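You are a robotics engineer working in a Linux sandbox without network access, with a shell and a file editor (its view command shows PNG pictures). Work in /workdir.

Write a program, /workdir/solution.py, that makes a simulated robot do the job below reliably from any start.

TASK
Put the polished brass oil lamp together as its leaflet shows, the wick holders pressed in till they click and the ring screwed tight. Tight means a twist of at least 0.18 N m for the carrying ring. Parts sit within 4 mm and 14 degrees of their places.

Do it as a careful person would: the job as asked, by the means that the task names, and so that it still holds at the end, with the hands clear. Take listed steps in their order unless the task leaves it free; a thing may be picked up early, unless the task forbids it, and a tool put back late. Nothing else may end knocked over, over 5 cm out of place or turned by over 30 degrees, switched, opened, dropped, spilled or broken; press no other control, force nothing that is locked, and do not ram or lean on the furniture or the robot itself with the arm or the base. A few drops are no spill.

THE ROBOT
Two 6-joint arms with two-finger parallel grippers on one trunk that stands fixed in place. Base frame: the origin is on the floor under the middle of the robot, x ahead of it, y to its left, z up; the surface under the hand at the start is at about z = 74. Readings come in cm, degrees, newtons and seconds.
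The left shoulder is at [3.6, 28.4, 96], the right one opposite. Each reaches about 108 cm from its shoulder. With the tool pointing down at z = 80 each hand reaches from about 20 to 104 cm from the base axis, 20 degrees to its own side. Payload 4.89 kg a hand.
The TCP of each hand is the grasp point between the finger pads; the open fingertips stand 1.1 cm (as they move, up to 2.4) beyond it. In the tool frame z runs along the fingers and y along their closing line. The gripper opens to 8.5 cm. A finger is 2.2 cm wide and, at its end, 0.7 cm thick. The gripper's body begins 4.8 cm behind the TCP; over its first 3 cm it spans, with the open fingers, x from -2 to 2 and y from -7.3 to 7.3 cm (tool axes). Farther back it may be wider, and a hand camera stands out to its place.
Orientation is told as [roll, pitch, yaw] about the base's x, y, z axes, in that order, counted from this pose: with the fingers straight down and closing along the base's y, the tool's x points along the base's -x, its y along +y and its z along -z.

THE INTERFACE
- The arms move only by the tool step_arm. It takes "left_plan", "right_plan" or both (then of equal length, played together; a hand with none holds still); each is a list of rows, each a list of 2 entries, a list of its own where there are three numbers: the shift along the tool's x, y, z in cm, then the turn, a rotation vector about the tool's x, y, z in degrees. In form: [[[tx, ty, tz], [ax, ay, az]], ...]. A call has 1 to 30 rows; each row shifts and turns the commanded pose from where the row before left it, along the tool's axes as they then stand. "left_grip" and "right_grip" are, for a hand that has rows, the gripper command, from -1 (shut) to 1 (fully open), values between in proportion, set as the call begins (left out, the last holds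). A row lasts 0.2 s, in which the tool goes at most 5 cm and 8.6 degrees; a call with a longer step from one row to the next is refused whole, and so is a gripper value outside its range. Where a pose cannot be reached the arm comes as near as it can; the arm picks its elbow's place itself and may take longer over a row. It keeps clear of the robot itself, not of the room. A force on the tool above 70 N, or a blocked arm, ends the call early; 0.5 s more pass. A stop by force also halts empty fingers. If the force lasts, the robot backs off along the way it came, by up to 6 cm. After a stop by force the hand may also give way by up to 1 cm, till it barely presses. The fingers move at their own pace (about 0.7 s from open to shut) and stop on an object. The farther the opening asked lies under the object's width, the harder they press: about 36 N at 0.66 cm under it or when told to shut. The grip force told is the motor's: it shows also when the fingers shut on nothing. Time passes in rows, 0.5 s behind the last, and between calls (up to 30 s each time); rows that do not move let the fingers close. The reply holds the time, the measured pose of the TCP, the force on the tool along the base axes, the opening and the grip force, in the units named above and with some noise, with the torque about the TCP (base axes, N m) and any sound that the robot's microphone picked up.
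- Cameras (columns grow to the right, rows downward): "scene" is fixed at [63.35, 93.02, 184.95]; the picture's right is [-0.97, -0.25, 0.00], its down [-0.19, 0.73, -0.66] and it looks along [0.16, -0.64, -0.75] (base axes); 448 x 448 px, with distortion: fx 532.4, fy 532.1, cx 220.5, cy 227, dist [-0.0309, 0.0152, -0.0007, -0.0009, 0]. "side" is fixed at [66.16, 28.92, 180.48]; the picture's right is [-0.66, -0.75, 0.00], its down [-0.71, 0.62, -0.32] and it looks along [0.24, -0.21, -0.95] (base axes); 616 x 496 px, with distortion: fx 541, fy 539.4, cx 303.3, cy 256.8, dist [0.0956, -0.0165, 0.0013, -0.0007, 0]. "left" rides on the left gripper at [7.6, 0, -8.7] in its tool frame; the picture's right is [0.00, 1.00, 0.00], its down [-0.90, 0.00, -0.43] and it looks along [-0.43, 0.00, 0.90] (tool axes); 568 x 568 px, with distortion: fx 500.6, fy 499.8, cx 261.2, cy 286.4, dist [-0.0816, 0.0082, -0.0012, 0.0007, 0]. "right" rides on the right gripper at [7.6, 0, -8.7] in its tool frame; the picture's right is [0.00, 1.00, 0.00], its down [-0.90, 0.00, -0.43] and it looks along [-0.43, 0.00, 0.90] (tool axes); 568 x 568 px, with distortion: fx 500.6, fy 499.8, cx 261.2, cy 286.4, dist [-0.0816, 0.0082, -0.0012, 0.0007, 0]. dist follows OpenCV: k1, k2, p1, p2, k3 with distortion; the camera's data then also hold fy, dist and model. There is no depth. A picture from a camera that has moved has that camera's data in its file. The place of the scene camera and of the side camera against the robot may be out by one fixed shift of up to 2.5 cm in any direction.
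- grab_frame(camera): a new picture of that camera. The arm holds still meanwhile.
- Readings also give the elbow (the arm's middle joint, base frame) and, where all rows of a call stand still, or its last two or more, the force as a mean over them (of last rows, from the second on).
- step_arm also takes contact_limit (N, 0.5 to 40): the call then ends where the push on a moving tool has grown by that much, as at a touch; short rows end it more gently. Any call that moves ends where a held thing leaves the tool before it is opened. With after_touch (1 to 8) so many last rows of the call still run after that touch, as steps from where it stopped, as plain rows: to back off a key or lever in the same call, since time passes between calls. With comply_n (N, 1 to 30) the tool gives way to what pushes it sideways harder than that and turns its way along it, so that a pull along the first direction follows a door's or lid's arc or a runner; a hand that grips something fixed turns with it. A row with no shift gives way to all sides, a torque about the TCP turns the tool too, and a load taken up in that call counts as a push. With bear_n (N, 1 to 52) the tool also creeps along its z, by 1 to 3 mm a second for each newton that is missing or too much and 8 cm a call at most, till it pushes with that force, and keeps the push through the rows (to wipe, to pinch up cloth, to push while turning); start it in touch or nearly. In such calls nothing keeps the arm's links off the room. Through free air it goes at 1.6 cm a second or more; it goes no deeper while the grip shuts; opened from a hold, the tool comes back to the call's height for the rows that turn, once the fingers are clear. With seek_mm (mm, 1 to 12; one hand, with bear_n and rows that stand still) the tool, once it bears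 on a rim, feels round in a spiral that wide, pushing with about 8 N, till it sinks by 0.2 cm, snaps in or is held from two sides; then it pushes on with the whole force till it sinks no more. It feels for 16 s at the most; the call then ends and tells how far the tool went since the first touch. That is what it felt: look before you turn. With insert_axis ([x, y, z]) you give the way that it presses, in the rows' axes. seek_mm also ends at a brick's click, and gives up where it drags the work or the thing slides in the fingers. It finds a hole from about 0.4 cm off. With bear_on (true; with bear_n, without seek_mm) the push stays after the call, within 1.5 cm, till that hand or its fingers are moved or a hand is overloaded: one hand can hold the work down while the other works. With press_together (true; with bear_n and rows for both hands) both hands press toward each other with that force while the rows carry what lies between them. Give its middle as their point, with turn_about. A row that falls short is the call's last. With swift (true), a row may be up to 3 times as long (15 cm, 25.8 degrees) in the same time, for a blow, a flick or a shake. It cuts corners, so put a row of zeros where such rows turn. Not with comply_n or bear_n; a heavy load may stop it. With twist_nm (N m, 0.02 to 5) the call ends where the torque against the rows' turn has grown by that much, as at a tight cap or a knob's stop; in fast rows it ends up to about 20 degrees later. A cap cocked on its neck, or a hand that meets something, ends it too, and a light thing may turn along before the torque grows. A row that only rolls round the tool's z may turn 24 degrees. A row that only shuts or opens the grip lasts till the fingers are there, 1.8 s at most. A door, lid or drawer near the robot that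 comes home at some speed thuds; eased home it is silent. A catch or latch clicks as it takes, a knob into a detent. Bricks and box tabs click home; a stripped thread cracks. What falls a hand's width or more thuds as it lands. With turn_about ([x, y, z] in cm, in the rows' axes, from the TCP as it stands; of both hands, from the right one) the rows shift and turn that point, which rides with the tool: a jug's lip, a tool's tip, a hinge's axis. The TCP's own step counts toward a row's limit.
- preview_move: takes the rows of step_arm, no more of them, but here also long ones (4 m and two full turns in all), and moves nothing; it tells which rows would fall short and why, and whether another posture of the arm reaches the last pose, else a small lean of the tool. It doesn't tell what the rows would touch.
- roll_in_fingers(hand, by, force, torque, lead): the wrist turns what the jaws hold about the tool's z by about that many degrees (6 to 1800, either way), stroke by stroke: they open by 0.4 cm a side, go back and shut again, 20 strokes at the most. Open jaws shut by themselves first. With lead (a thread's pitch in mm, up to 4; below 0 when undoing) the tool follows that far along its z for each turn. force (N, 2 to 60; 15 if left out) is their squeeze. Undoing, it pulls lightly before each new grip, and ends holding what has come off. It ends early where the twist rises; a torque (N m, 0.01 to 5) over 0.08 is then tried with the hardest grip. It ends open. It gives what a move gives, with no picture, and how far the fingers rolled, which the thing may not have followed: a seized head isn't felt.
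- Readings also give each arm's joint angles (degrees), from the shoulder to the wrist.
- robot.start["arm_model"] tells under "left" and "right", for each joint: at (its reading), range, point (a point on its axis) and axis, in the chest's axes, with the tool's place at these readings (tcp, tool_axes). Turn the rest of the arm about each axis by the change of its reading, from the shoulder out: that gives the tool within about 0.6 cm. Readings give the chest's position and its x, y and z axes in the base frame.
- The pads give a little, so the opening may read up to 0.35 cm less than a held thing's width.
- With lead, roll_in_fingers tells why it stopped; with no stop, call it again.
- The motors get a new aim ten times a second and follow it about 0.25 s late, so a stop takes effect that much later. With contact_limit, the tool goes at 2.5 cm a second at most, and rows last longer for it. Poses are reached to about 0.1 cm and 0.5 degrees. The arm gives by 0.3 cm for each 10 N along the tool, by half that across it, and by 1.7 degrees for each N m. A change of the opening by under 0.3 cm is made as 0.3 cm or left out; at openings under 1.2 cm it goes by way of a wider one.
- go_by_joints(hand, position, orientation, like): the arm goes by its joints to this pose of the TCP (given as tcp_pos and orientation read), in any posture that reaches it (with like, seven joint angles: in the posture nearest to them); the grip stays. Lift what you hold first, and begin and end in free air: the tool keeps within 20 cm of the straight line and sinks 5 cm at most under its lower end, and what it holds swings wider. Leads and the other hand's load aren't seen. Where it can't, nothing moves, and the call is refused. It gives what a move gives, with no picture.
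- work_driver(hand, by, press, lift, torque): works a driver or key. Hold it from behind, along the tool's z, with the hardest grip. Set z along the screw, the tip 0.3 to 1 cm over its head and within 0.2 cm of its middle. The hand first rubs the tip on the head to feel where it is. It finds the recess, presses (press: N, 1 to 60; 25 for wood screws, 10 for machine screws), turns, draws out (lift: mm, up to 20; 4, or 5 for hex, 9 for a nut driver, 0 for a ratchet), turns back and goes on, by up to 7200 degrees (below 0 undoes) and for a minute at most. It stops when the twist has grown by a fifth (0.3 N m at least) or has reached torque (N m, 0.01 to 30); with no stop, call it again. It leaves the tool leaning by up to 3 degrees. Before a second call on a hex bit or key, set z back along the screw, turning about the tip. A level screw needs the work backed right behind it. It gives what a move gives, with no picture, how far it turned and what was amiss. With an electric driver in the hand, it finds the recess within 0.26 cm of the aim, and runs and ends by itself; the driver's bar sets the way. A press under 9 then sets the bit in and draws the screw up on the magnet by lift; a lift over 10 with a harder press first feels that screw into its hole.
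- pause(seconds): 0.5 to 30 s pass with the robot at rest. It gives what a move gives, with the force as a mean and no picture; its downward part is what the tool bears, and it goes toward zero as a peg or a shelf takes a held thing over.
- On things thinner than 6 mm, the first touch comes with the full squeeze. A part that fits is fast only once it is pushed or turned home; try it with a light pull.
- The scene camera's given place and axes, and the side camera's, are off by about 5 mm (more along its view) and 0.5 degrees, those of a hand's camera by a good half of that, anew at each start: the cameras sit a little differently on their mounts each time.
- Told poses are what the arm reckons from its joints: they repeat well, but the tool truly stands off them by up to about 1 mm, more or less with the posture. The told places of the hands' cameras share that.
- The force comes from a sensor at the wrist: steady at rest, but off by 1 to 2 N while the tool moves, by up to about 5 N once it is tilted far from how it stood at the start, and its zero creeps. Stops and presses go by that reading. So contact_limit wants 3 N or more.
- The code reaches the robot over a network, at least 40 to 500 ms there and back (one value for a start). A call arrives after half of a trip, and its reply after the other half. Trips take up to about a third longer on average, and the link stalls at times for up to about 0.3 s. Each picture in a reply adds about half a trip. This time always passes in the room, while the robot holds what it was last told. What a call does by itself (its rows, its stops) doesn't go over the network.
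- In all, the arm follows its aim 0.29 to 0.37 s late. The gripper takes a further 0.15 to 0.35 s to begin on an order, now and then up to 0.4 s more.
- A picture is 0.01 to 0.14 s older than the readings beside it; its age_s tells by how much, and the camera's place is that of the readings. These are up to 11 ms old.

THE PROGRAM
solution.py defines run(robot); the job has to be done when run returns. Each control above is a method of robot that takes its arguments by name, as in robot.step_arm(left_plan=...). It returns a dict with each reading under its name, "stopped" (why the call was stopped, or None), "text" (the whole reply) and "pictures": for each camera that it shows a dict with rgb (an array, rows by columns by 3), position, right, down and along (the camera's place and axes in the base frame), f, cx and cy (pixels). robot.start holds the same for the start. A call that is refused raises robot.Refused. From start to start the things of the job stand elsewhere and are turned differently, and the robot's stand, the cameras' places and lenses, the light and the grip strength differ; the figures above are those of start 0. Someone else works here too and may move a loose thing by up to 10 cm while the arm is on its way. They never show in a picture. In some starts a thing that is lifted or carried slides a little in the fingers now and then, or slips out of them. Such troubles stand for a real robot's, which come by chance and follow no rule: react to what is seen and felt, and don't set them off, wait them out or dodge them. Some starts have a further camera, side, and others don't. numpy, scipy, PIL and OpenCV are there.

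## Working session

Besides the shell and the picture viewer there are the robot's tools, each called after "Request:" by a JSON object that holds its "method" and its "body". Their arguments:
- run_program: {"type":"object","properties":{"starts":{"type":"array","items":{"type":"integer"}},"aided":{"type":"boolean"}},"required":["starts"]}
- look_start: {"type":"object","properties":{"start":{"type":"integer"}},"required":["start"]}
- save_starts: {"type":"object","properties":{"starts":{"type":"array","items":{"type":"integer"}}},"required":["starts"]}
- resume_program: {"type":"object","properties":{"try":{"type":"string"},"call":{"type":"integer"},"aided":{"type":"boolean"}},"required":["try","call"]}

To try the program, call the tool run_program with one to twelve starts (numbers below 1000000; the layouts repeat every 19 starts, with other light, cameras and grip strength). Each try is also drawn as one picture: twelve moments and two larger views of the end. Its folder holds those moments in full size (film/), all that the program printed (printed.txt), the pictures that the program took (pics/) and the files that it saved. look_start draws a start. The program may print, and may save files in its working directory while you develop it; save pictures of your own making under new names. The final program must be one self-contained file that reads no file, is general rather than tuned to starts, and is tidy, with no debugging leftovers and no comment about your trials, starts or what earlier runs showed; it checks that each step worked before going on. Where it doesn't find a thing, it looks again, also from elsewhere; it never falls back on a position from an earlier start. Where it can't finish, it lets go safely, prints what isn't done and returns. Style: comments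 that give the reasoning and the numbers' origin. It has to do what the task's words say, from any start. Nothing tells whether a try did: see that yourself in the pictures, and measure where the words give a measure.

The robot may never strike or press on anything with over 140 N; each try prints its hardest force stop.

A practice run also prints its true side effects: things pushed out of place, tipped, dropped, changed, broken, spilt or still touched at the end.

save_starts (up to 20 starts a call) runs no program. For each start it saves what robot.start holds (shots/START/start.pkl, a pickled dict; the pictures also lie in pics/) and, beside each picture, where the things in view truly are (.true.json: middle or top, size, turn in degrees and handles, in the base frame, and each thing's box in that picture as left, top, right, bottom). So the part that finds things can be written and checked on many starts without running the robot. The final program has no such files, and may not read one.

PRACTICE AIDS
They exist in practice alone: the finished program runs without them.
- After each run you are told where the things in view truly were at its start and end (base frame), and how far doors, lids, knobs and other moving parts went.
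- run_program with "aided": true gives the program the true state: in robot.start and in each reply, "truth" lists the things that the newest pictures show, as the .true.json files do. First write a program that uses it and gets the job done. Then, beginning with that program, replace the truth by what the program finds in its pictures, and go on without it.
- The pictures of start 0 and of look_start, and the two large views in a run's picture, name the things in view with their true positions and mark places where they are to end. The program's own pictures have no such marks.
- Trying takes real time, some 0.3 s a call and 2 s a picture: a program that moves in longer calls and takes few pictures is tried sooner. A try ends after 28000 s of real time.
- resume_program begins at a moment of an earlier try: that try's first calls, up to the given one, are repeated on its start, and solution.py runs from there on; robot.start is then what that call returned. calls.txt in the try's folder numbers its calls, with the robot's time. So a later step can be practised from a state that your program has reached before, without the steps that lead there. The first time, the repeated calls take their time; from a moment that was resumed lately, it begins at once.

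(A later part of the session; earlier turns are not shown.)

```bash
cd /workdir; ls -la dev runs; wc -l dev/m*.py
```

```text
dev:
total 152
drwxr-xr-x 2 agent agent  4096 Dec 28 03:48 .
drwxr-xr-x 9 agent agent  4096 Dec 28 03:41 ..
-rw-r--r-- 1 agent agent  3731 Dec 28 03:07 base0.py
-rw-r--r-- 1 agent agent  2689 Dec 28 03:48 dbg.py
-rw-r--r-- 1 agent agent  1030 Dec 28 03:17 e1.py
-rw-r--r-- 1 agent agent   917 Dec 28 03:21 e2.py
-rw-r--r-- 1 agent agent   529 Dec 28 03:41 e3.py
-rw-r--r-- 1 agent agent  3666 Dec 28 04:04 e4.py
-rw-r--r-- 1 agent agent  8932 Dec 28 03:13 geomfit.py
-rw-r--r-- 1 agent agent  1850 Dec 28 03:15 grid.py
-rw-r--r-- 1 agent agent   757 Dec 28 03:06 kin0.py
-rw-r--r-- 1 agent agent  2324 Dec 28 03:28 lib.py
-rw-r--r-- 1 agent agent  2129 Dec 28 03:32 m0_head.py
-rw-r--r-- 1 agent agent  3772 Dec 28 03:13 m1_mesh.py
-rw-r--r-- 1 agent agent  5567 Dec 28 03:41 m2_parts.py
-rw-r--r-- 1 agent agent 13727 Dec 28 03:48 m3_vision.py
-rw-r--r-- 1 agent agent  8422 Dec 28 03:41 m4_robot.py
-rw-r--r-- 1 agent agent  7987 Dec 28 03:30 m5_find.py
-rw-r--r-- 1 agent agent  6593 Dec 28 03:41 m6_arms.py
-rw-r--r-- 1 agent agent  8091 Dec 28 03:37 m7_plan.py
-rw-r--r-- 1 agent agent 11088 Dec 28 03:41 m8_bench.py
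-rwxr-xr-x 1 agent agent   459 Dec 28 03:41 mk.sh
-rw-r--r-- 1 agent agent   944 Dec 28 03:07 mont.py
-rw-r--r-- 1 agent agent  1794 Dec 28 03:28 t_detect.py
-rw-r--r-- 1 agent agent  2604 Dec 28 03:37 t_plan.py

runs:
total 88
drwxr-xr-x 22 agent agent 4096 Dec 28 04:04 .
drwxr-xr-x  9 agent agent 4096 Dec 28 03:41 ..
drwxr-xr-x  4 agent agent 4096 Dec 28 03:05 002_start0
drwxr-xr-x  4 agent agent 4096 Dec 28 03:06 003_start0
drwxr-xr-x  4 agent agent 4096 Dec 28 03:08 004_start0
drwxr-xr-x  4 agent agent 4096 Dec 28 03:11 005_start0
drwxr-xr-x  4 agent agent 4096 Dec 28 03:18 006_start0
drwxr-xr-x  4 agent agent 4096 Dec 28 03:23 007_start0
drwxr-xr-x  4 agent agent 4096 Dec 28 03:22 007_start1
drwxr-xr-x  4 agent agent 4096 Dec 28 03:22 007_start10
drwxr-xr-x  4 agent agent 4096 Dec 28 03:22 007_start11
drwxr-xr-x  4 agent agent 4096 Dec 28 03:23 007_start2
drwxr-xr-x  4 agent agent 4096 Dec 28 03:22 007_start3
drwxr-xr-x  4 agent agent 4096 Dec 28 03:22 007_start4
drwxr-xr-x  4 agent agent 4096 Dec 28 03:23 007_start5
drwxr-xr-x  4 agent agent 4096 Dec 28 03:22 007_start6
drwxr-xr-x  4 agent agent 4096 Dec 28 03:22 007_start7
drwxr-xr-x  4 agent agent 4096 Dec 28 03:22 007_start8
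drwxr-xr-x  4 agent agent 4096 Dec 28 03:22 007_start9
drwxr-xr-x  4 agent agent 4096 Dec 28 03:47 008_start1
drwxr-xr-x  4 agent agent 4096 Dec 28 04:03 009_start1
drwxr-xr-x  4 agent agent 4096 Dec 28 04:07 010_start1
   85 dev/m0_head.py
   94 dev/m1_mesh.py
   91 dev/m2_parts.py
  265 dev/m3_vision.py
  165 dev/m4_robot.py
  147 dev/m5_find.py
  147 dev/m6_arms.py
  151 dev/m7_plan.py
  206 dev/m8_bench.py
   17 dev/mont.py
 1368 total
```

```bash
cd /workdir; cat dev/m0_head.py dev/m1_mesh.py dev/m2_parts.py
```

```text
"""Put the brass oil lamp together as its leaflet shows.

Leaflet: 1 foot, 2 baluster, 3 drip pan, 4 shade bracket, 5 oil font, 6 font lid,
7 carrying ring (screwed on), 8 four wick holders (pressed in), 9 two shades.

The parts are found with the hand cameras by fitting the outlines of small mesh models.
Each grasp is chosen by trying hands, headings and leans against a model of the arm and
of what stands on the table. Units: cm, degrees, newtons; base frame unless said otherwise.
"""
import functools
import itertools

import cv2
import numpy as np
from scipy import ndimage
from scipy.spatial import cKDTree
from scipy.spatial.transform import Rotation

X, Y, Z = np.eye(3)
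HANDS = ('left', 'right')


# ------------------------------------------------------------------ poses (4 x 4 matrices)

def vec(*values):
    return np.array(values, float)


def norm(v):
    return np.linalg.norm(v, axis=-1)


def unit(v):
    return np.asarray(v, float) / np.maximum(norm(v), 1e-12)[..., None]


def wrap(angle, period=360.0):
    return (angle + period / 2) % period - period / 2


def heading_of(v):
    return np.degrees(np.arctan2(v[1], v[0]))


def angle_between(a, b):
    return np.degrees(np.arccos(np.clip(unit(a) @ unit(b), -1, 1)))


def turn(axis, degrees=1.0):
    """Rotation matrix for the rotation vector axis * degrees."""
    return cv2.Rodrigues(np.radians(np.asarray(axis, float) * degrees))[0]


def rotvec(R):
    return Rotation.from_matrix(R).as_rotvec(degrees=True)


def pose(p=(0, 0, 0), R=np.eye(3)):
    T = np.eye(4)
    T[:3, :3], T[:3, 3] = R, p
    return T


def inverse(T):
    return pose(-T[:3, :3].T @ T[:3, 3], T[:3, :3].T)


def apply(T, points):
    return np.asarray(points, float) @ T[:3, :3].T + T[:3, 3]


def shifted(T, by):
    return pose(T[:3, 3] + by, T[:3, :3])


def turned(T, R, about):
    return pose(about + R @ (T[:3, 3] - about), R @ T[:3, :3])


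def blend(A, B, share):
    """The pose that lies this share of the way from A to B."""
    return pose(A[:3, 3] + share * (B[:3, 3] - A[:3, 3]),
                A[:3, :3] @ turn(rotvec(A[:3, :3].T @ B[:3, :3]), share))


# ------------------------------------------------------------------ meshes

NOTHING, BRASS, HOLE, COTTON, OIL, BLACK, WOOD = range(7)


class Mesh:
    """Triangles with a material each, from pieces (corners, triangles, material)."""

    def __init__(self, *pieces):
        first = np.cumsum([0] + [len(p[0]) for p in pieces])
        self.corners = np.vstack([p[0] for p in pieces])
        self.faces = np.vstack([np.asarray(p[1]) + n for p, n in zip(pieces, first)])
        self.material = np.concatenate([np.full(len(p[1]), p[2]) for p in pieces])
        sides = {}
        for n, (a, b, c) in enumerate(self.faces.tolist()):
            for ends in ((a, b), (b, c), (c, a)):
                sides.setdefault((min(ends), max(ends)), []).append(n)
        self.edges = np.array(list(sides))
        self.edge_faces = np.array([(f[0], f[-1]) for f in sides.values()])
        low, high = self.corners.min(0), self.corners.max(0)
        self.middle = (low + high) / 2
        self.radius = norm(self.corners - self.middle).max()
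        self._skin = None

    @property
    def skin(self):
        """Points over the surface, one to each 0.35 cm cell, for clearance checks."""
        if self._skin is None:
            tri = self.corners[self.faces]
            area = norm(np.cross(tri[:, 1] - tri[:, 0], tri[:, 2] - tri[:, 0])) / 2
            tri = np.repeat(tri, np.ceil(area * 40).astype(int), 0)
            weights = np.random.default_rng(0).dirichlet((1, 1, 1), len(tri))
            points = np.vstack([self.corners, np.einsum('nk,nkd->nd', weights, tri)])
            self._skin = points[np.unique(np.floor(points / 0.35), axis=0, return_index=True)[1]]
        return self._skin


def loft(rings, material, closed=False):
    """A skin over rings of equally many points (counter-clockwise, from the bottom up)."""
    rings = np.asarray(rings, float)
    m, n = rings.shape[:2]
    faces = []
    for i in range(m if closed else m - 1):
        for j in range(n):
            a, b = i * n + j, i * n + (j + 1) % n
            c, d = (i + 1) % m * n + (j + 1) % n, (i + 1) % m * n + j
            faces += [(a, b, c), (a, c, d)]
    corners = rings.reshape(-1, 3)
    if not closed:
        corners = np.vstack([corners, rings[0].mean(0), rings[-1].mean(0)])
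        for j in range(n):
            faces += [(m * n, (j + 1) % n, j), (m * n + 1, (m - 1) * n + j, (m - 1) * n + (j + 1) % n)]
    return corners, faces, material


def circle(r, z, x=0.0, y=0.0, n=24):
    a = np.arange(n) * 2 * np.pi / n
    return np.c_[x + r * np.cos(a), y + r * np.sin(a), np.full(n, z)]


def rectangle(hx, hy, z, x=0.0, y=0.0):
    return np.array([(x + i * hx, y + j * hy, z) for i, j in ((1, 1), (-1, 1), (-1, -1), (1, -1))])


def lathe(profile, x=0.0, y=0.0, material=BRASS, n=24):
    return loft([circle(r, z, x, y, n) for r, z in profile], material)


def box(hx, hy, z0, z1, x=0.0, y=0.0, material=BRASS):
    return loft([rectangle(hx, hy, z0, x, y), rectangle(hx, hy, z1, x, y)], material)


def patch(outline, material):
    """A one-sided flat spot, such as the dark mouth of a hole."""
    return np.asarray(outline), [(0, i, i + 1) for i in range(1, len(outline) - 1)], material


def placed(piece, T):
    return apply(T, piece[0]), piece[1], piece[2]


def bar(a, b, r):
    along = unit(np.subtract(b, a))
    side = unit(np.cross(along, Z if abs(along[2]) < 0.9 else X))
    return placed(lathe([(r, 0), (r, norm(np.subtract(b, a)))], n=12),
                  pose(a, np.c_[side, np.cross(along, side), along]))


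def hoop(radius, r, z):
    """A torus in the x-z plane."""
    return loft([apply(pose((0, 0, z), turn(Y, a)) @ pose((radius, 0, 0)), circle(r, 0, n=10)[::-1])
                 for a in np.arange(0, 360, 18.0)], BRASS, closed=True)


# ------------------------------------------------------------------ the parts
# Sizes were measured from close pictures. Each part's own z runs up its axis as it sits on
# the lamp, from its underside.

class Grip:
    """Where the pads meet a part: the point, the width there, the closing lines (None: any line
    across the axis) and the level (own z) that the pads must stay above."""

    def __init__(self, point, width, lines=None, floor=0.1, cost=0.0):
        self.point, self.width, self.lines, self.floor, self.cost = vec(*point), width, lines, floor, cost


class Kind:
    """A sort of thing. spin is the turn about its axis that changes nothing (0: any turn);
    leans are the tilts of that axis at which it can rest on the table."""

    def __init__(self, name, pieces, spin, grips=(), leans=(0,)):
        self.name, self.pieces, self.mesh, self.spin, self.grips = name, pieces, Mesh(*pieces), spin, grips
        self.rests = [self.resting(lean) for lean in leans]

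    def resting(self, lean):
        """Its pose with its middle over the origin and its lowest point at z = 0."""
        R = turn(X, lean)
        middle = R @ self.mesh.middle
        return pose((-middle[0], -middle[1], -(self.mesh.corners @ R[2]).min()), R)


ROD_TIP = 19.0                       # top of the rod over the table
SOCKET, SOCKET_TOP = 4.0, 3.4        # the font's sockets lie at (+-4, +-4), their mouths this high
PEG = 0.8                            # length of a wick holder's peg
SLOT, SLOT_TOP = 7.6, 1.4            # the bracket's slots lie this far out, their mouths this high
TAB = 1.35                           # length of a shade's tab, up to its collar
BLOCK_HOLES, BLOCK_TOP = (-6, -2, 2, 6), 1.5
RACK_SLOTS, RACK_TOP = (-2.8, 2.8), 1.65

FOOT = Kind('lamp foot', [
    lathe([(6.68, 0), (6.68, 0.33), (4.5, 1.38), (1.6, 2.3), (1.47, 2.31), (1.47, 2.65)], n=56),
    loft([rectangle(0.4, 0.4, 2), rectangle(0.4, 0.4, 17.2), rectangle(0.22, 0.22, 18.0)], BRASS),
    lathe([(0.25, 17.8), (0.25, ROD_TIP - 0.1), (0.2, ROD_TIP - 0.04)], n=12)], 90)
BALUSTER = Kind('baluster', [
    lathe([(1.47, 0), (1.47, 0.43), (1.0, 0.85), (1.53, 1.5), (1.72, 2.15), (1.45, 3.06), (1.03, 4.0),
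           (1.39, 4.2), (1.39, 4.6)]),
    patch(circle(0.62, 4.61), HOLE), patch(circle(0.62, -0.01)[::-1], HOLE)],
    0, [Grip((0, 0, 2.15), 3.45)], (0, 83, 97))
PAN = Kind('drip pan', [
    lathe([(5.26, 0), (6.15, 0.58), (6.15, 0.86), (5.0, 0.3)], n=56),
    lathe([(1.15, 0), (1.15, 1.8)]), patch(circle(0.62, 1.81), HOLE)],
    0, [Grip((0, 0, 1.45), 2.3, floor=0.55)])
BRACKET = Kind('shade bracket', [
    lathe([(1.2, 0), (1.2, 1.4)]), box(7.2, 0.28, 0.04, 0.96), patch(rectangle(0.45, 0.45, 1.41), HOLE),
    *[piece for x in (-SLOT, SLOT) for piece in (
        box(0.64, 0.94, 0, SLOT_TOP - 0.03, x), patch(rectangle(0.26, 0.55, SLOT_TOP - 0.02, x), HOLE))]],
    180, [Grip((0, 0, 0.95), 2.4, [Y], floor=0.15)])
FONT = Kind('oil font', [
    lathe([(1.85, 0), (2.3, 0.8), (2.81, 1.58), (2.88, 2.4), (2.51, 3.6)], n=32),
    patch(circle(2.19, 3.61, n=32), OIL), patch(circle(0.9, 3.62), BRASS), patch(rectangle(0.44, 0.44, 3.63), HOLE),
    *[placed(piece, pose(R=turn(Z, angle))) for angle in (45, 135, 225, 315) for piece in (
        lathe([(0.45, 1.8), (0.89, 2.6), (0.94, SOCKET_TOP)], SOCKET * 2 ** 0.5, n=20),
        patch(circle(0.34, SOCKET_TOP + 0.01, SOCKET * 2 ** 0.5, n=16), HOLE),
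        bar((2.4, 0, 1.55), (4.8, 0, 1.37), 0.48), bar((4.7, 0, 1.32), (5.66, 0, 1.78), 0.48))]],
    90, [Grip((0, 0, 2.1), 5.8, [X, Y], floor=0.5)])
LID = Kind('font lid', [
    lathe([(2.42, 0), (2.42, 0.7), (0.93, 1.78), (1.33, 2.39), (1.41, 3.03), (1.0, 3.8), (1.08, 3.91),
           (1.08, 4.2)], n=32),
    patch(circle(0.62, 4.21), HOLE), patch(circle(0.62, -0.01)[::-1], HOLE)],
    0, [Grip((0, 0, 2.85), 2.8, floor=1.5)], (0, 114))
RING = Kind('carrying ring', [
    lathe([(1.28, 0), (1.28, 0.97), (0.75, 1.07), (0.65, 1.5)]), hoop(1.7, 0.33, 3.33)],
    180, [Grip((0, 0, 3.33), 4.1, [X], floor=0.3)], (104, 0))
WICK = Kind('wick holder', [
    lathe([(0.22, 0), (0.27, 0.07), (0.27, PEG)], n=12), lathe([(0.72, PEG - 0.02), (0.72, 1.85), (0.36, 2.16)], n=20),
    lathe([(0.25, 2.16), (0.28, 2.78), (0.11, 3.1)], material=COTTON, n=12)],
    0, [Grip((0, 0, 1.55), 1.5, floor=PEG + 0.24), Grip((0, 0, 1.7), 1.5, floor=0.35, cost=0.4)], (90,))
SHIELD = ((0.84, 2.18), (2.46, 4.03), (2.49, 7.28), (1.36, 7.09))       # half of a shade's outline
SHADE = Kind('lamp shade', [
    *[loft([[(x, y, z) for x, z in outline[::-1]] for y in (-0.1, 0.1)], BRASS) for outline in (
        [*SHIELD, *[(-x, z) for x, z in SHIELD[::-1]]], [(1.36, 7.09), (0, 8.67), (-1.36, 7.09)])],
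    box(0.74, 0.36, TAB, 2.29), box(0.48, 0.18, 0, TAB)],
    180, [Grip((0, 0, 7.2), 0.2, [Y], floor=6.3)], (90,))
BLOCK = Kind('wooden block', [
    box(8, 1.6, 0, BLOCK_TOP, material=WOOD), *[patch(circle(0.38, BLOCK_TOP + 0.01, x), HOLE) for x in BLOCK_HOLES],
    *[box(1, 1, 0, 0.4, x, material=NOTHING) for x in (-9, 9)]], 180)         # with its steel lugs
RACK = Kind('shade rack', [
    box(1.8, 4.5, 0, RACK_TOP, material=WOOD), *[box(1, 1, 0, 0.4, 0, y, NOTHING) for y in (-5.5, 5.5)]], 180)
IN_RACK = [pose((0, y, 0.3)) for y in RACK_SLOTS]
FULL_RACK = Kind('rack with the shades', RACK.pieces + [placed(p, T) for T in IN_RACK for p in SHADE.pieces], 180)

STACK = (BALUSTER, PAN, BRACKET, FONT, LID, RING)           # the leaflet's order, steps 2 to 7
SEAT = dict(zip(STACK, 2.6 + np.cumsum([0, 4.6, 1.8, 1.4, 3.6, 4.2])))     # collar plus the parts' heights
```

```bash
cd /workdir; cat dev/m3_vision.py
```

```text
# ------------------------------------------------------------------ pictures and outline fitting

class Thing:
    """A part and its pose: in the base frame, or in the tool's axes while a hand holds it.
    Without a kind it is the small correction of a camera's pose."""

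    def __init__(self, kind=None, T=np.eye(4)):
        self.kind, self.T, self.hand = kind, T, None

    def at(self, tools):
        return tools[self.hand] @ self.T if self.hand else self.T

    @property
    def middle(self):
        return apply(self.T, self.kind.mesh.middle)


class View:
    """One picture of a hand camera, with the hands' poses and openings at that moment."""

    def __init__(self, picture, hand, mount, tools, openings):
        self.f = vec(picture['f'], picture.get('fy', picture['f']))
        self.centre = vec(picture['cx'], picture['cy'])
        self.dist = np.array(picture.get('dist', np.zeros(5)), float)
        u, _, vt = np.linalg.svd(np.c_[picture['right'], picture['down'], picture['along']])
        self.told = pose(picture['position'], u @ vt)
        # The mount's error holds for all pictures of this camera, the arm's for this one only.
        self.hand, self.mount, self.error, self.tools = hand, mount, Thing(), tools
        self.grippers = [(gripper_mesh(round(openings[h], 1), h == hand), tools[h]) for h in HANDS]
        self.size = vec(*picture['rgb'].shape[1::-1])
        r, g, b = np.moveaxis(cv2.GaussianBlur(picture['rgb'].astype(np.float32), (0, 0), 0.7), 2, 0)
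        # The channels are linear in the colours, so a blurred edge keeps its place.
        self.yellow, self.light, self.gold = (r + g) / 2 - 1.2 * b, (r + 2 * g + b) / 4, 0.7 * g - 1.1 * b
        # Yellow over light reads about 0.8 on brass, 0.4 on wood, below 0 on the table and on paper.
        self.warm = self.yellow > 0.2 * self.light + 2

    @property
    def T(self):
        return self.told @ self.mount.T @ self.error.T

    def pixels(self, local):
        """Pixels of points given in the camera's own axes."""
        x, y = (local[..., :2] / np.maximum(local[..., 2:], 0.5)).T
        k1, k2, p1, p2, k3 = self.dist
        r2 = np.minimum(x * x + y * y, 2.0)
        k = 1 + r2 * (k1 + r2 * (k2 + r2 * k3))
        return np.array([x * k + 2 * p1 * x * y + p2 * (r2 + 2 * x * x),
                         y * k + p1 * (r2 + 2 * y * y) + 2 * p2 * x * y]).T * self.f + self.centre

    def project(self, points):
        return self.pixels(apply(inverse(self.T), points))

    def rays(self, uv):
        """The rays (x, y, 1) through these pixels, in the camera's own axes."""
        flat = cv2.undistortPoints(((np.reshape(uv, (-1, 1, 2)) - self.centre) / self.f), np.eye(3), self.dist)[:, 0]
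        return np.c_[flat, np.ones(len(flat))]

    def on_level(self, uv, z):
        """Where the rays through these pixels meet the level z."""
        rays = self.rays(uv) @ self.T[:3, :3].T
        return self.T[:3, 3] + rays * ((z - self.T[2, 3]) / np.minimum(rays[:, 2], -1e-3))[:, None]

    def inside(self, uv, border=2):
        return np.all((uv >= border) & (uv <= self.size - 1 - border), axis=-1)

    def stage(self, thing, others=()):
        """The thing as body 0, with whatever may hide it or lie behind it; None if it is out of view."""
        bodies = [(t.kind.mesh, t.at(self.tools)) for t in [thing] + [t for t in others if t is not thing]]
        bodies += self.grippers
        middles = apply(inverse(self.T), [apply(T, mesh.middle) for mesh, T in bodies])
        spread = np.degrees(np.arcsin(np.minimum(vec(*[mesh.radius for mesh, _ in bodies]) / norm(middles), 1)))
        if angle_between(middles[0], Z) > spread[0] + 40:
            return None
        near = angle_between(middles, middles[0]) < spread + spread[0] + 2
        return Stage(self, [body for body, keep in zip(bodies, near) if keep])


def sample(image, uv):
    return ndimage.map_coordinates(image, [uv[..., 1], uv[..., 0]], order=1, mode='nearest')


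class Stage:
    """Meshes (mesh, pose) as one camera sees them: tells what lies in front along a ray."""

    def __init__(self, view, bodies):
        self.view, self.bodies = view, bodies
        self.local, self.front = [], []
        tris, material, owner = [], [], []
        for n, (mesh, T) in enumerate(bodies):
            local = apply(inverse(view.T) @ T, mesh.corners)
            tri = local[mesh.faces]
            front = np.einsum('ij,ij->i', np.cross(tri[:, 1] - tri[:, 0], tri[:, 2] - tri[:, 0]), tri[:, 0]) < 0
            keep = front & (tri[:, :, 2].min(1) > 1.0)
            self.local.append(local)
            self.front.append(front)
            tris.append(tri[keep])
            material.append(mesh.material[keep])
            owner.append(np.full(keep.sum(), n))
        tris = np.concatenate(tris)
        self.flat, self.nearness = tris[:, :, :2] / tris[:, :, 2:], 1 / tris[:, :, 2]
        self.low, self.high = self.flat.min(1), self.flat.max(1)
        # A last entry stands for the empty background.
        self.material = np.append(np.concatenate(material), NOTHING)
        self.owner = np.append(np.concatenate(owner), -1)

    def hit(self, xy):
        """Material, body and depth of the nearest face along the rays (x, y, 1)."""
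        face, depth = np.full(len(xy), -1), np.full(len(xy), np.inf)
        if len(xy):
            some = np.flatnonzero(np.all((self.high >= xy.min(0)) & (self.low <= xy.max(0)), 1))
            low, high, x, y = self.low[some], self.high[some], xy[:, :1], xy[:, 1:]
            ray, tri = np.nonzero((x >= low[:, 0]) & (x <= high[:, 0]) & (y >= low[:, 1]) & (y <= high[:, 1]))
            tri = some[tri]
            d = self.flat[tri] - xy[ray, None]
            a, b = np.roll(d, -1, 1), np.roll(d, -2, 1)
            w = a[..., 1] * b[..., 0] - a[..., 0] * b[..., 1]
            inside = (w >= 0).all(1) & (w.sum(1) > 1e-14)
            ray, tri, w = ray[inside], tri[inside], w[inside]
            z = w.sum(1) / (w * self.nearness[tri]).sum(1)
            order = np.argsort(-z)
            face[ray[order]], depth[ray[order]] = tri[order], z[order]
        return self.material[face], self.owner[face], depth

    def outline(self, n, spacing=3.0):
        """Points (own axes) on body n where two materials meet in the picture, with the
        picture's normal there and the materials behind and ahead of it."""
        mesh, local, front, view = self.bodies[n][0], self.local[n], self.front[n], self.view
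        f0, f1 = mesh.edge_faces.T
        ends = mesh.edges[(front[f0] != front[f1]) | ((f0 == f1) & front[f0])]
        ends = ends[local[ends, 2].min(1) > 1.0]
        flat = local[ends, :2] / local[ends, 2:]
        length = np.minimum(norm(flat[:, 1] - flat[:, 0]) * view.f[0], 2000)
        total = np.cumsum(length)
        marks = np.arange(spacing / 2, total[-1] if len(total) else 0, spacing)
        edge = np.searchsorted(total, marks)
        share = ((total[edge] - marks) / length[edge])[:, None]
        a, b = ends[edge].T
        own = mesh.corners[a] * share + mesh.corners[b] * (1 - share)
        point = local[a] * share + local[b] * (1 - share)
        normal = unit(flat[edge, 1] - flat[edge, 0])[:, ::-1] * (1, -1)
        keep = view.inside(view.pixels(point), 4)
        own, point, normal = own[keep], point[keep], normal[keep]
        xy, step = point[:, :2] / point[:, 2:], normal * 1.2 / view.f[0]
        (m0, _, z0), (m1, _, z1) = self.hit(xy - step), self.hit(xy + step)
        # Seen if nothing lies well in front of it on either side.
        keep = (m0 != m1) & (np.minimum(z0, z1) > point[:, 2] - 1.0)
        owners = self.hit(np.vstack([xy - step, xy + step]))[1].reshape(2, -1)
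        keep &= np.where(z0 < z1, owners[0], owners[1]) == n
        return own[keep], normal[keep], m0[keep], m1[keep]


# What each material reads, roughly, in the yellow, the light and the gold channel.
READINGS = vec((-10, 70, 10, -20, 0, -5, 45), (85, 85, 20, 170, 60, 30, 105), (-25, 35, 5, -65, -10, -10, -10))


def match_edges(stage, reach):
    """Looks along the normals of body 0's outline, reach pixels each way, for the edges that
    belong there. Gives the points (own axes), the normals, the pixels found and which were found."""
    view = stage.view
    own, normal, m0, m1 = stage.outline(0)

    def beside(material):
        return (m0 == material) | (m1 == material)

    channel = np.select([beside(HOLE), beside(BRASS) & beside(WOOD), beside(BRASS) | beside(WOOD)], [1, 2, 0], 1)
    step = READINGS[channel, m1] - READINGS[channel, m0]
    own, normal, channel, step = (a[np.abs(step) >= 40] for a in (own, normal, channel, step))
    uv = view.project(apply(stage.bodies[0][1], own))
    offsets = np.arange(-reach - 1.5, reach + 1.6, 0.5)
    line = uv[:, None] + normal[:, None] * offsets[:, None]
    profile = np.choose(channel[:, None], [sample(image, line) for image in (view.yellow, view.light, view.gold)])
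    rise, offsets = (profile[:, 4:] - profile[:, :-4]) * np.sign(step)[:, None], offsets[2:-2]
    peak = np.zeros(rise.shape, bool)
    peak[:, 1:-1] = (rise[:, 1:-1] >= rise[:, :-2]) & (rise[:, 1:-1] > rise[:, 2:]) & (rise[:, 1:-1] > 8)
    # Highlights on the brass make strong inner edges, so nearness counts beside strength.
    merit = peak * np.minimum(rise, 30) * np.exp(-0.5 * (offsets / (reach + 0.5)) ** 2)
    best, rows = np.clip(merit.argmax(1), 1, len(offsets) - 2), np.arange(len(uv))
    a, b, c = rise[rows, best - 1], rise[rows, best], rise[rows, best + 1]
    offset = offsets[best] + np.clip(0.25 * (a - c) / np.minimum(a - 2 * b + c, -1e-6), -0.5, 0.5)
    return own, normal, uv + normal * offset[:, None], merit.max(1) > 0


def support(views, thing, others):
    """The share of the thing's visible outline that lies on an edge, and how many points it has."""
    found = [np.zeros(0, bool)]
    for view in views:
        stage = view.stage(thing, others)
        if stage:
            # 0.07 cm is what the models may be off by.
            away = norm(apply(stage.bodies[0][1], thing.kind.mesh.middle) - view.T[:3, 3])
            found.append(match_edges(stage, max(1.5, round(0.14 * view.f[0] / away) / 2))[3])
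    found = np.concatenate(found)
    return found.sum() / max(len(found), 1), len(found)


class Play:
    """How far some things may be off together: spreads along (cm) and about (degrees) a frame's axes."""

    def __init__(self, things, frame, shift, swing):
        self.things, self.frame, self.used = things, frame, np.zeros(6)
        self.spread = np.r_[np.broadcast_to(shift, 3), np.radians(np.broadcast_to(swing, 3))]

    def slopes(self, frame, points, gradient):
        gradient = gradient @ frame[:3, :3]
        return np.c_[gradient, np.cross(apply(inverse(frame), points), gradient)] * self.spread

    def move(self, by):
        self.used += by
        by = by * self.spread
        moved = self.frame @ pose(by[:3], turn(np.degrees(by[3:])))
        for thing in self.things:
            thing.T = moved @ inverse(self.frame) @ thing.T
        self.frame = moved


def sliding(things, shift, swing):
    """The play of things that stay on their level and keep their lean."""
    return Play(things, pose(things[0].middle), (shift, shift, 0), (0, 0, swing))


def wobble(view, shift=0.05):
    """The play of one picture's camera: the arm truly stands up to 0.1 cm off its told pose."""
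    return Play([view.error], np.eye(4), shift, shift / 2)


def fit(views, others, plays, reaches):
    """Moves things and cameras within their plays until the outlines lie on the pictures' edges.
    Each round looks so many pixels far for the edges."""
    things = list(dict.fromkeys(t for play in plays for t in play.things if t.kind))
    for reach in reaches:
        slopes, misses = [np.zeros((0, 6 * len(plays)))], [np.zeros(0)]
        for view in views:
            for thing in things:
                stage = view.stage(thing, others)
                if not stage:
                    continue
                own, normal, uv, found = match_edges(stage, reach)
                if found.sum() < max(6, 0.3 * len(found)):
                    continue
                own, normal, uv = own[found], normal[found], uv[found]
                points = apply(stage.bodies[0][1], own)
                local = apply(inverse(view.T), points)
                gradient = np.c_[normal, -(normal * local[:, :2]).sum(1) / local[:, 2]] * view.f[0] / local[:, 2:]
                gradient = gradient @ view.T[:3, :3].T
                rows = np.zeros((len(own), len(plays), 6))
                for n, play in enumerate(plays):
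                    if thing in play.things:
                        frame = view.tools[thing.hand] @ play.frame if thing.hand else play.frame
                        rows[:, n] = play.slopes(frame, points, gradient)
                    elif view.mount in play.things or view.error in play.things:
                        rows[:, n] = -play.slopes(view.T, points, gradient)
                slopes.append(rows.reshape(len(own), -1))
                misses.append(((view.pixels(local) - uv) * normal).sum(1))
        slopes, misses = np.vstack(slopes), np.concatenate(misses)
        used = np.concatenate([play.used for play in plays])
        step = np.zeros(len(used))
        for _ in range(6):
            # Stray edges count little. Neighbouring points err alike, hence the low weight of each.
            weight = 0.2 / (1 + ((misses + slopes @ step) / (reach / 3)) ** 2)
            step = np.linalg.solve(slopes.T @ (slopes * weight[:, None]) + np.eye(len(used)),
                                   -slopes.T @ (weight * misses) - used)
        for play, by in zip(plays, step.reshape(-1, 6)):
            play.move(by)
```

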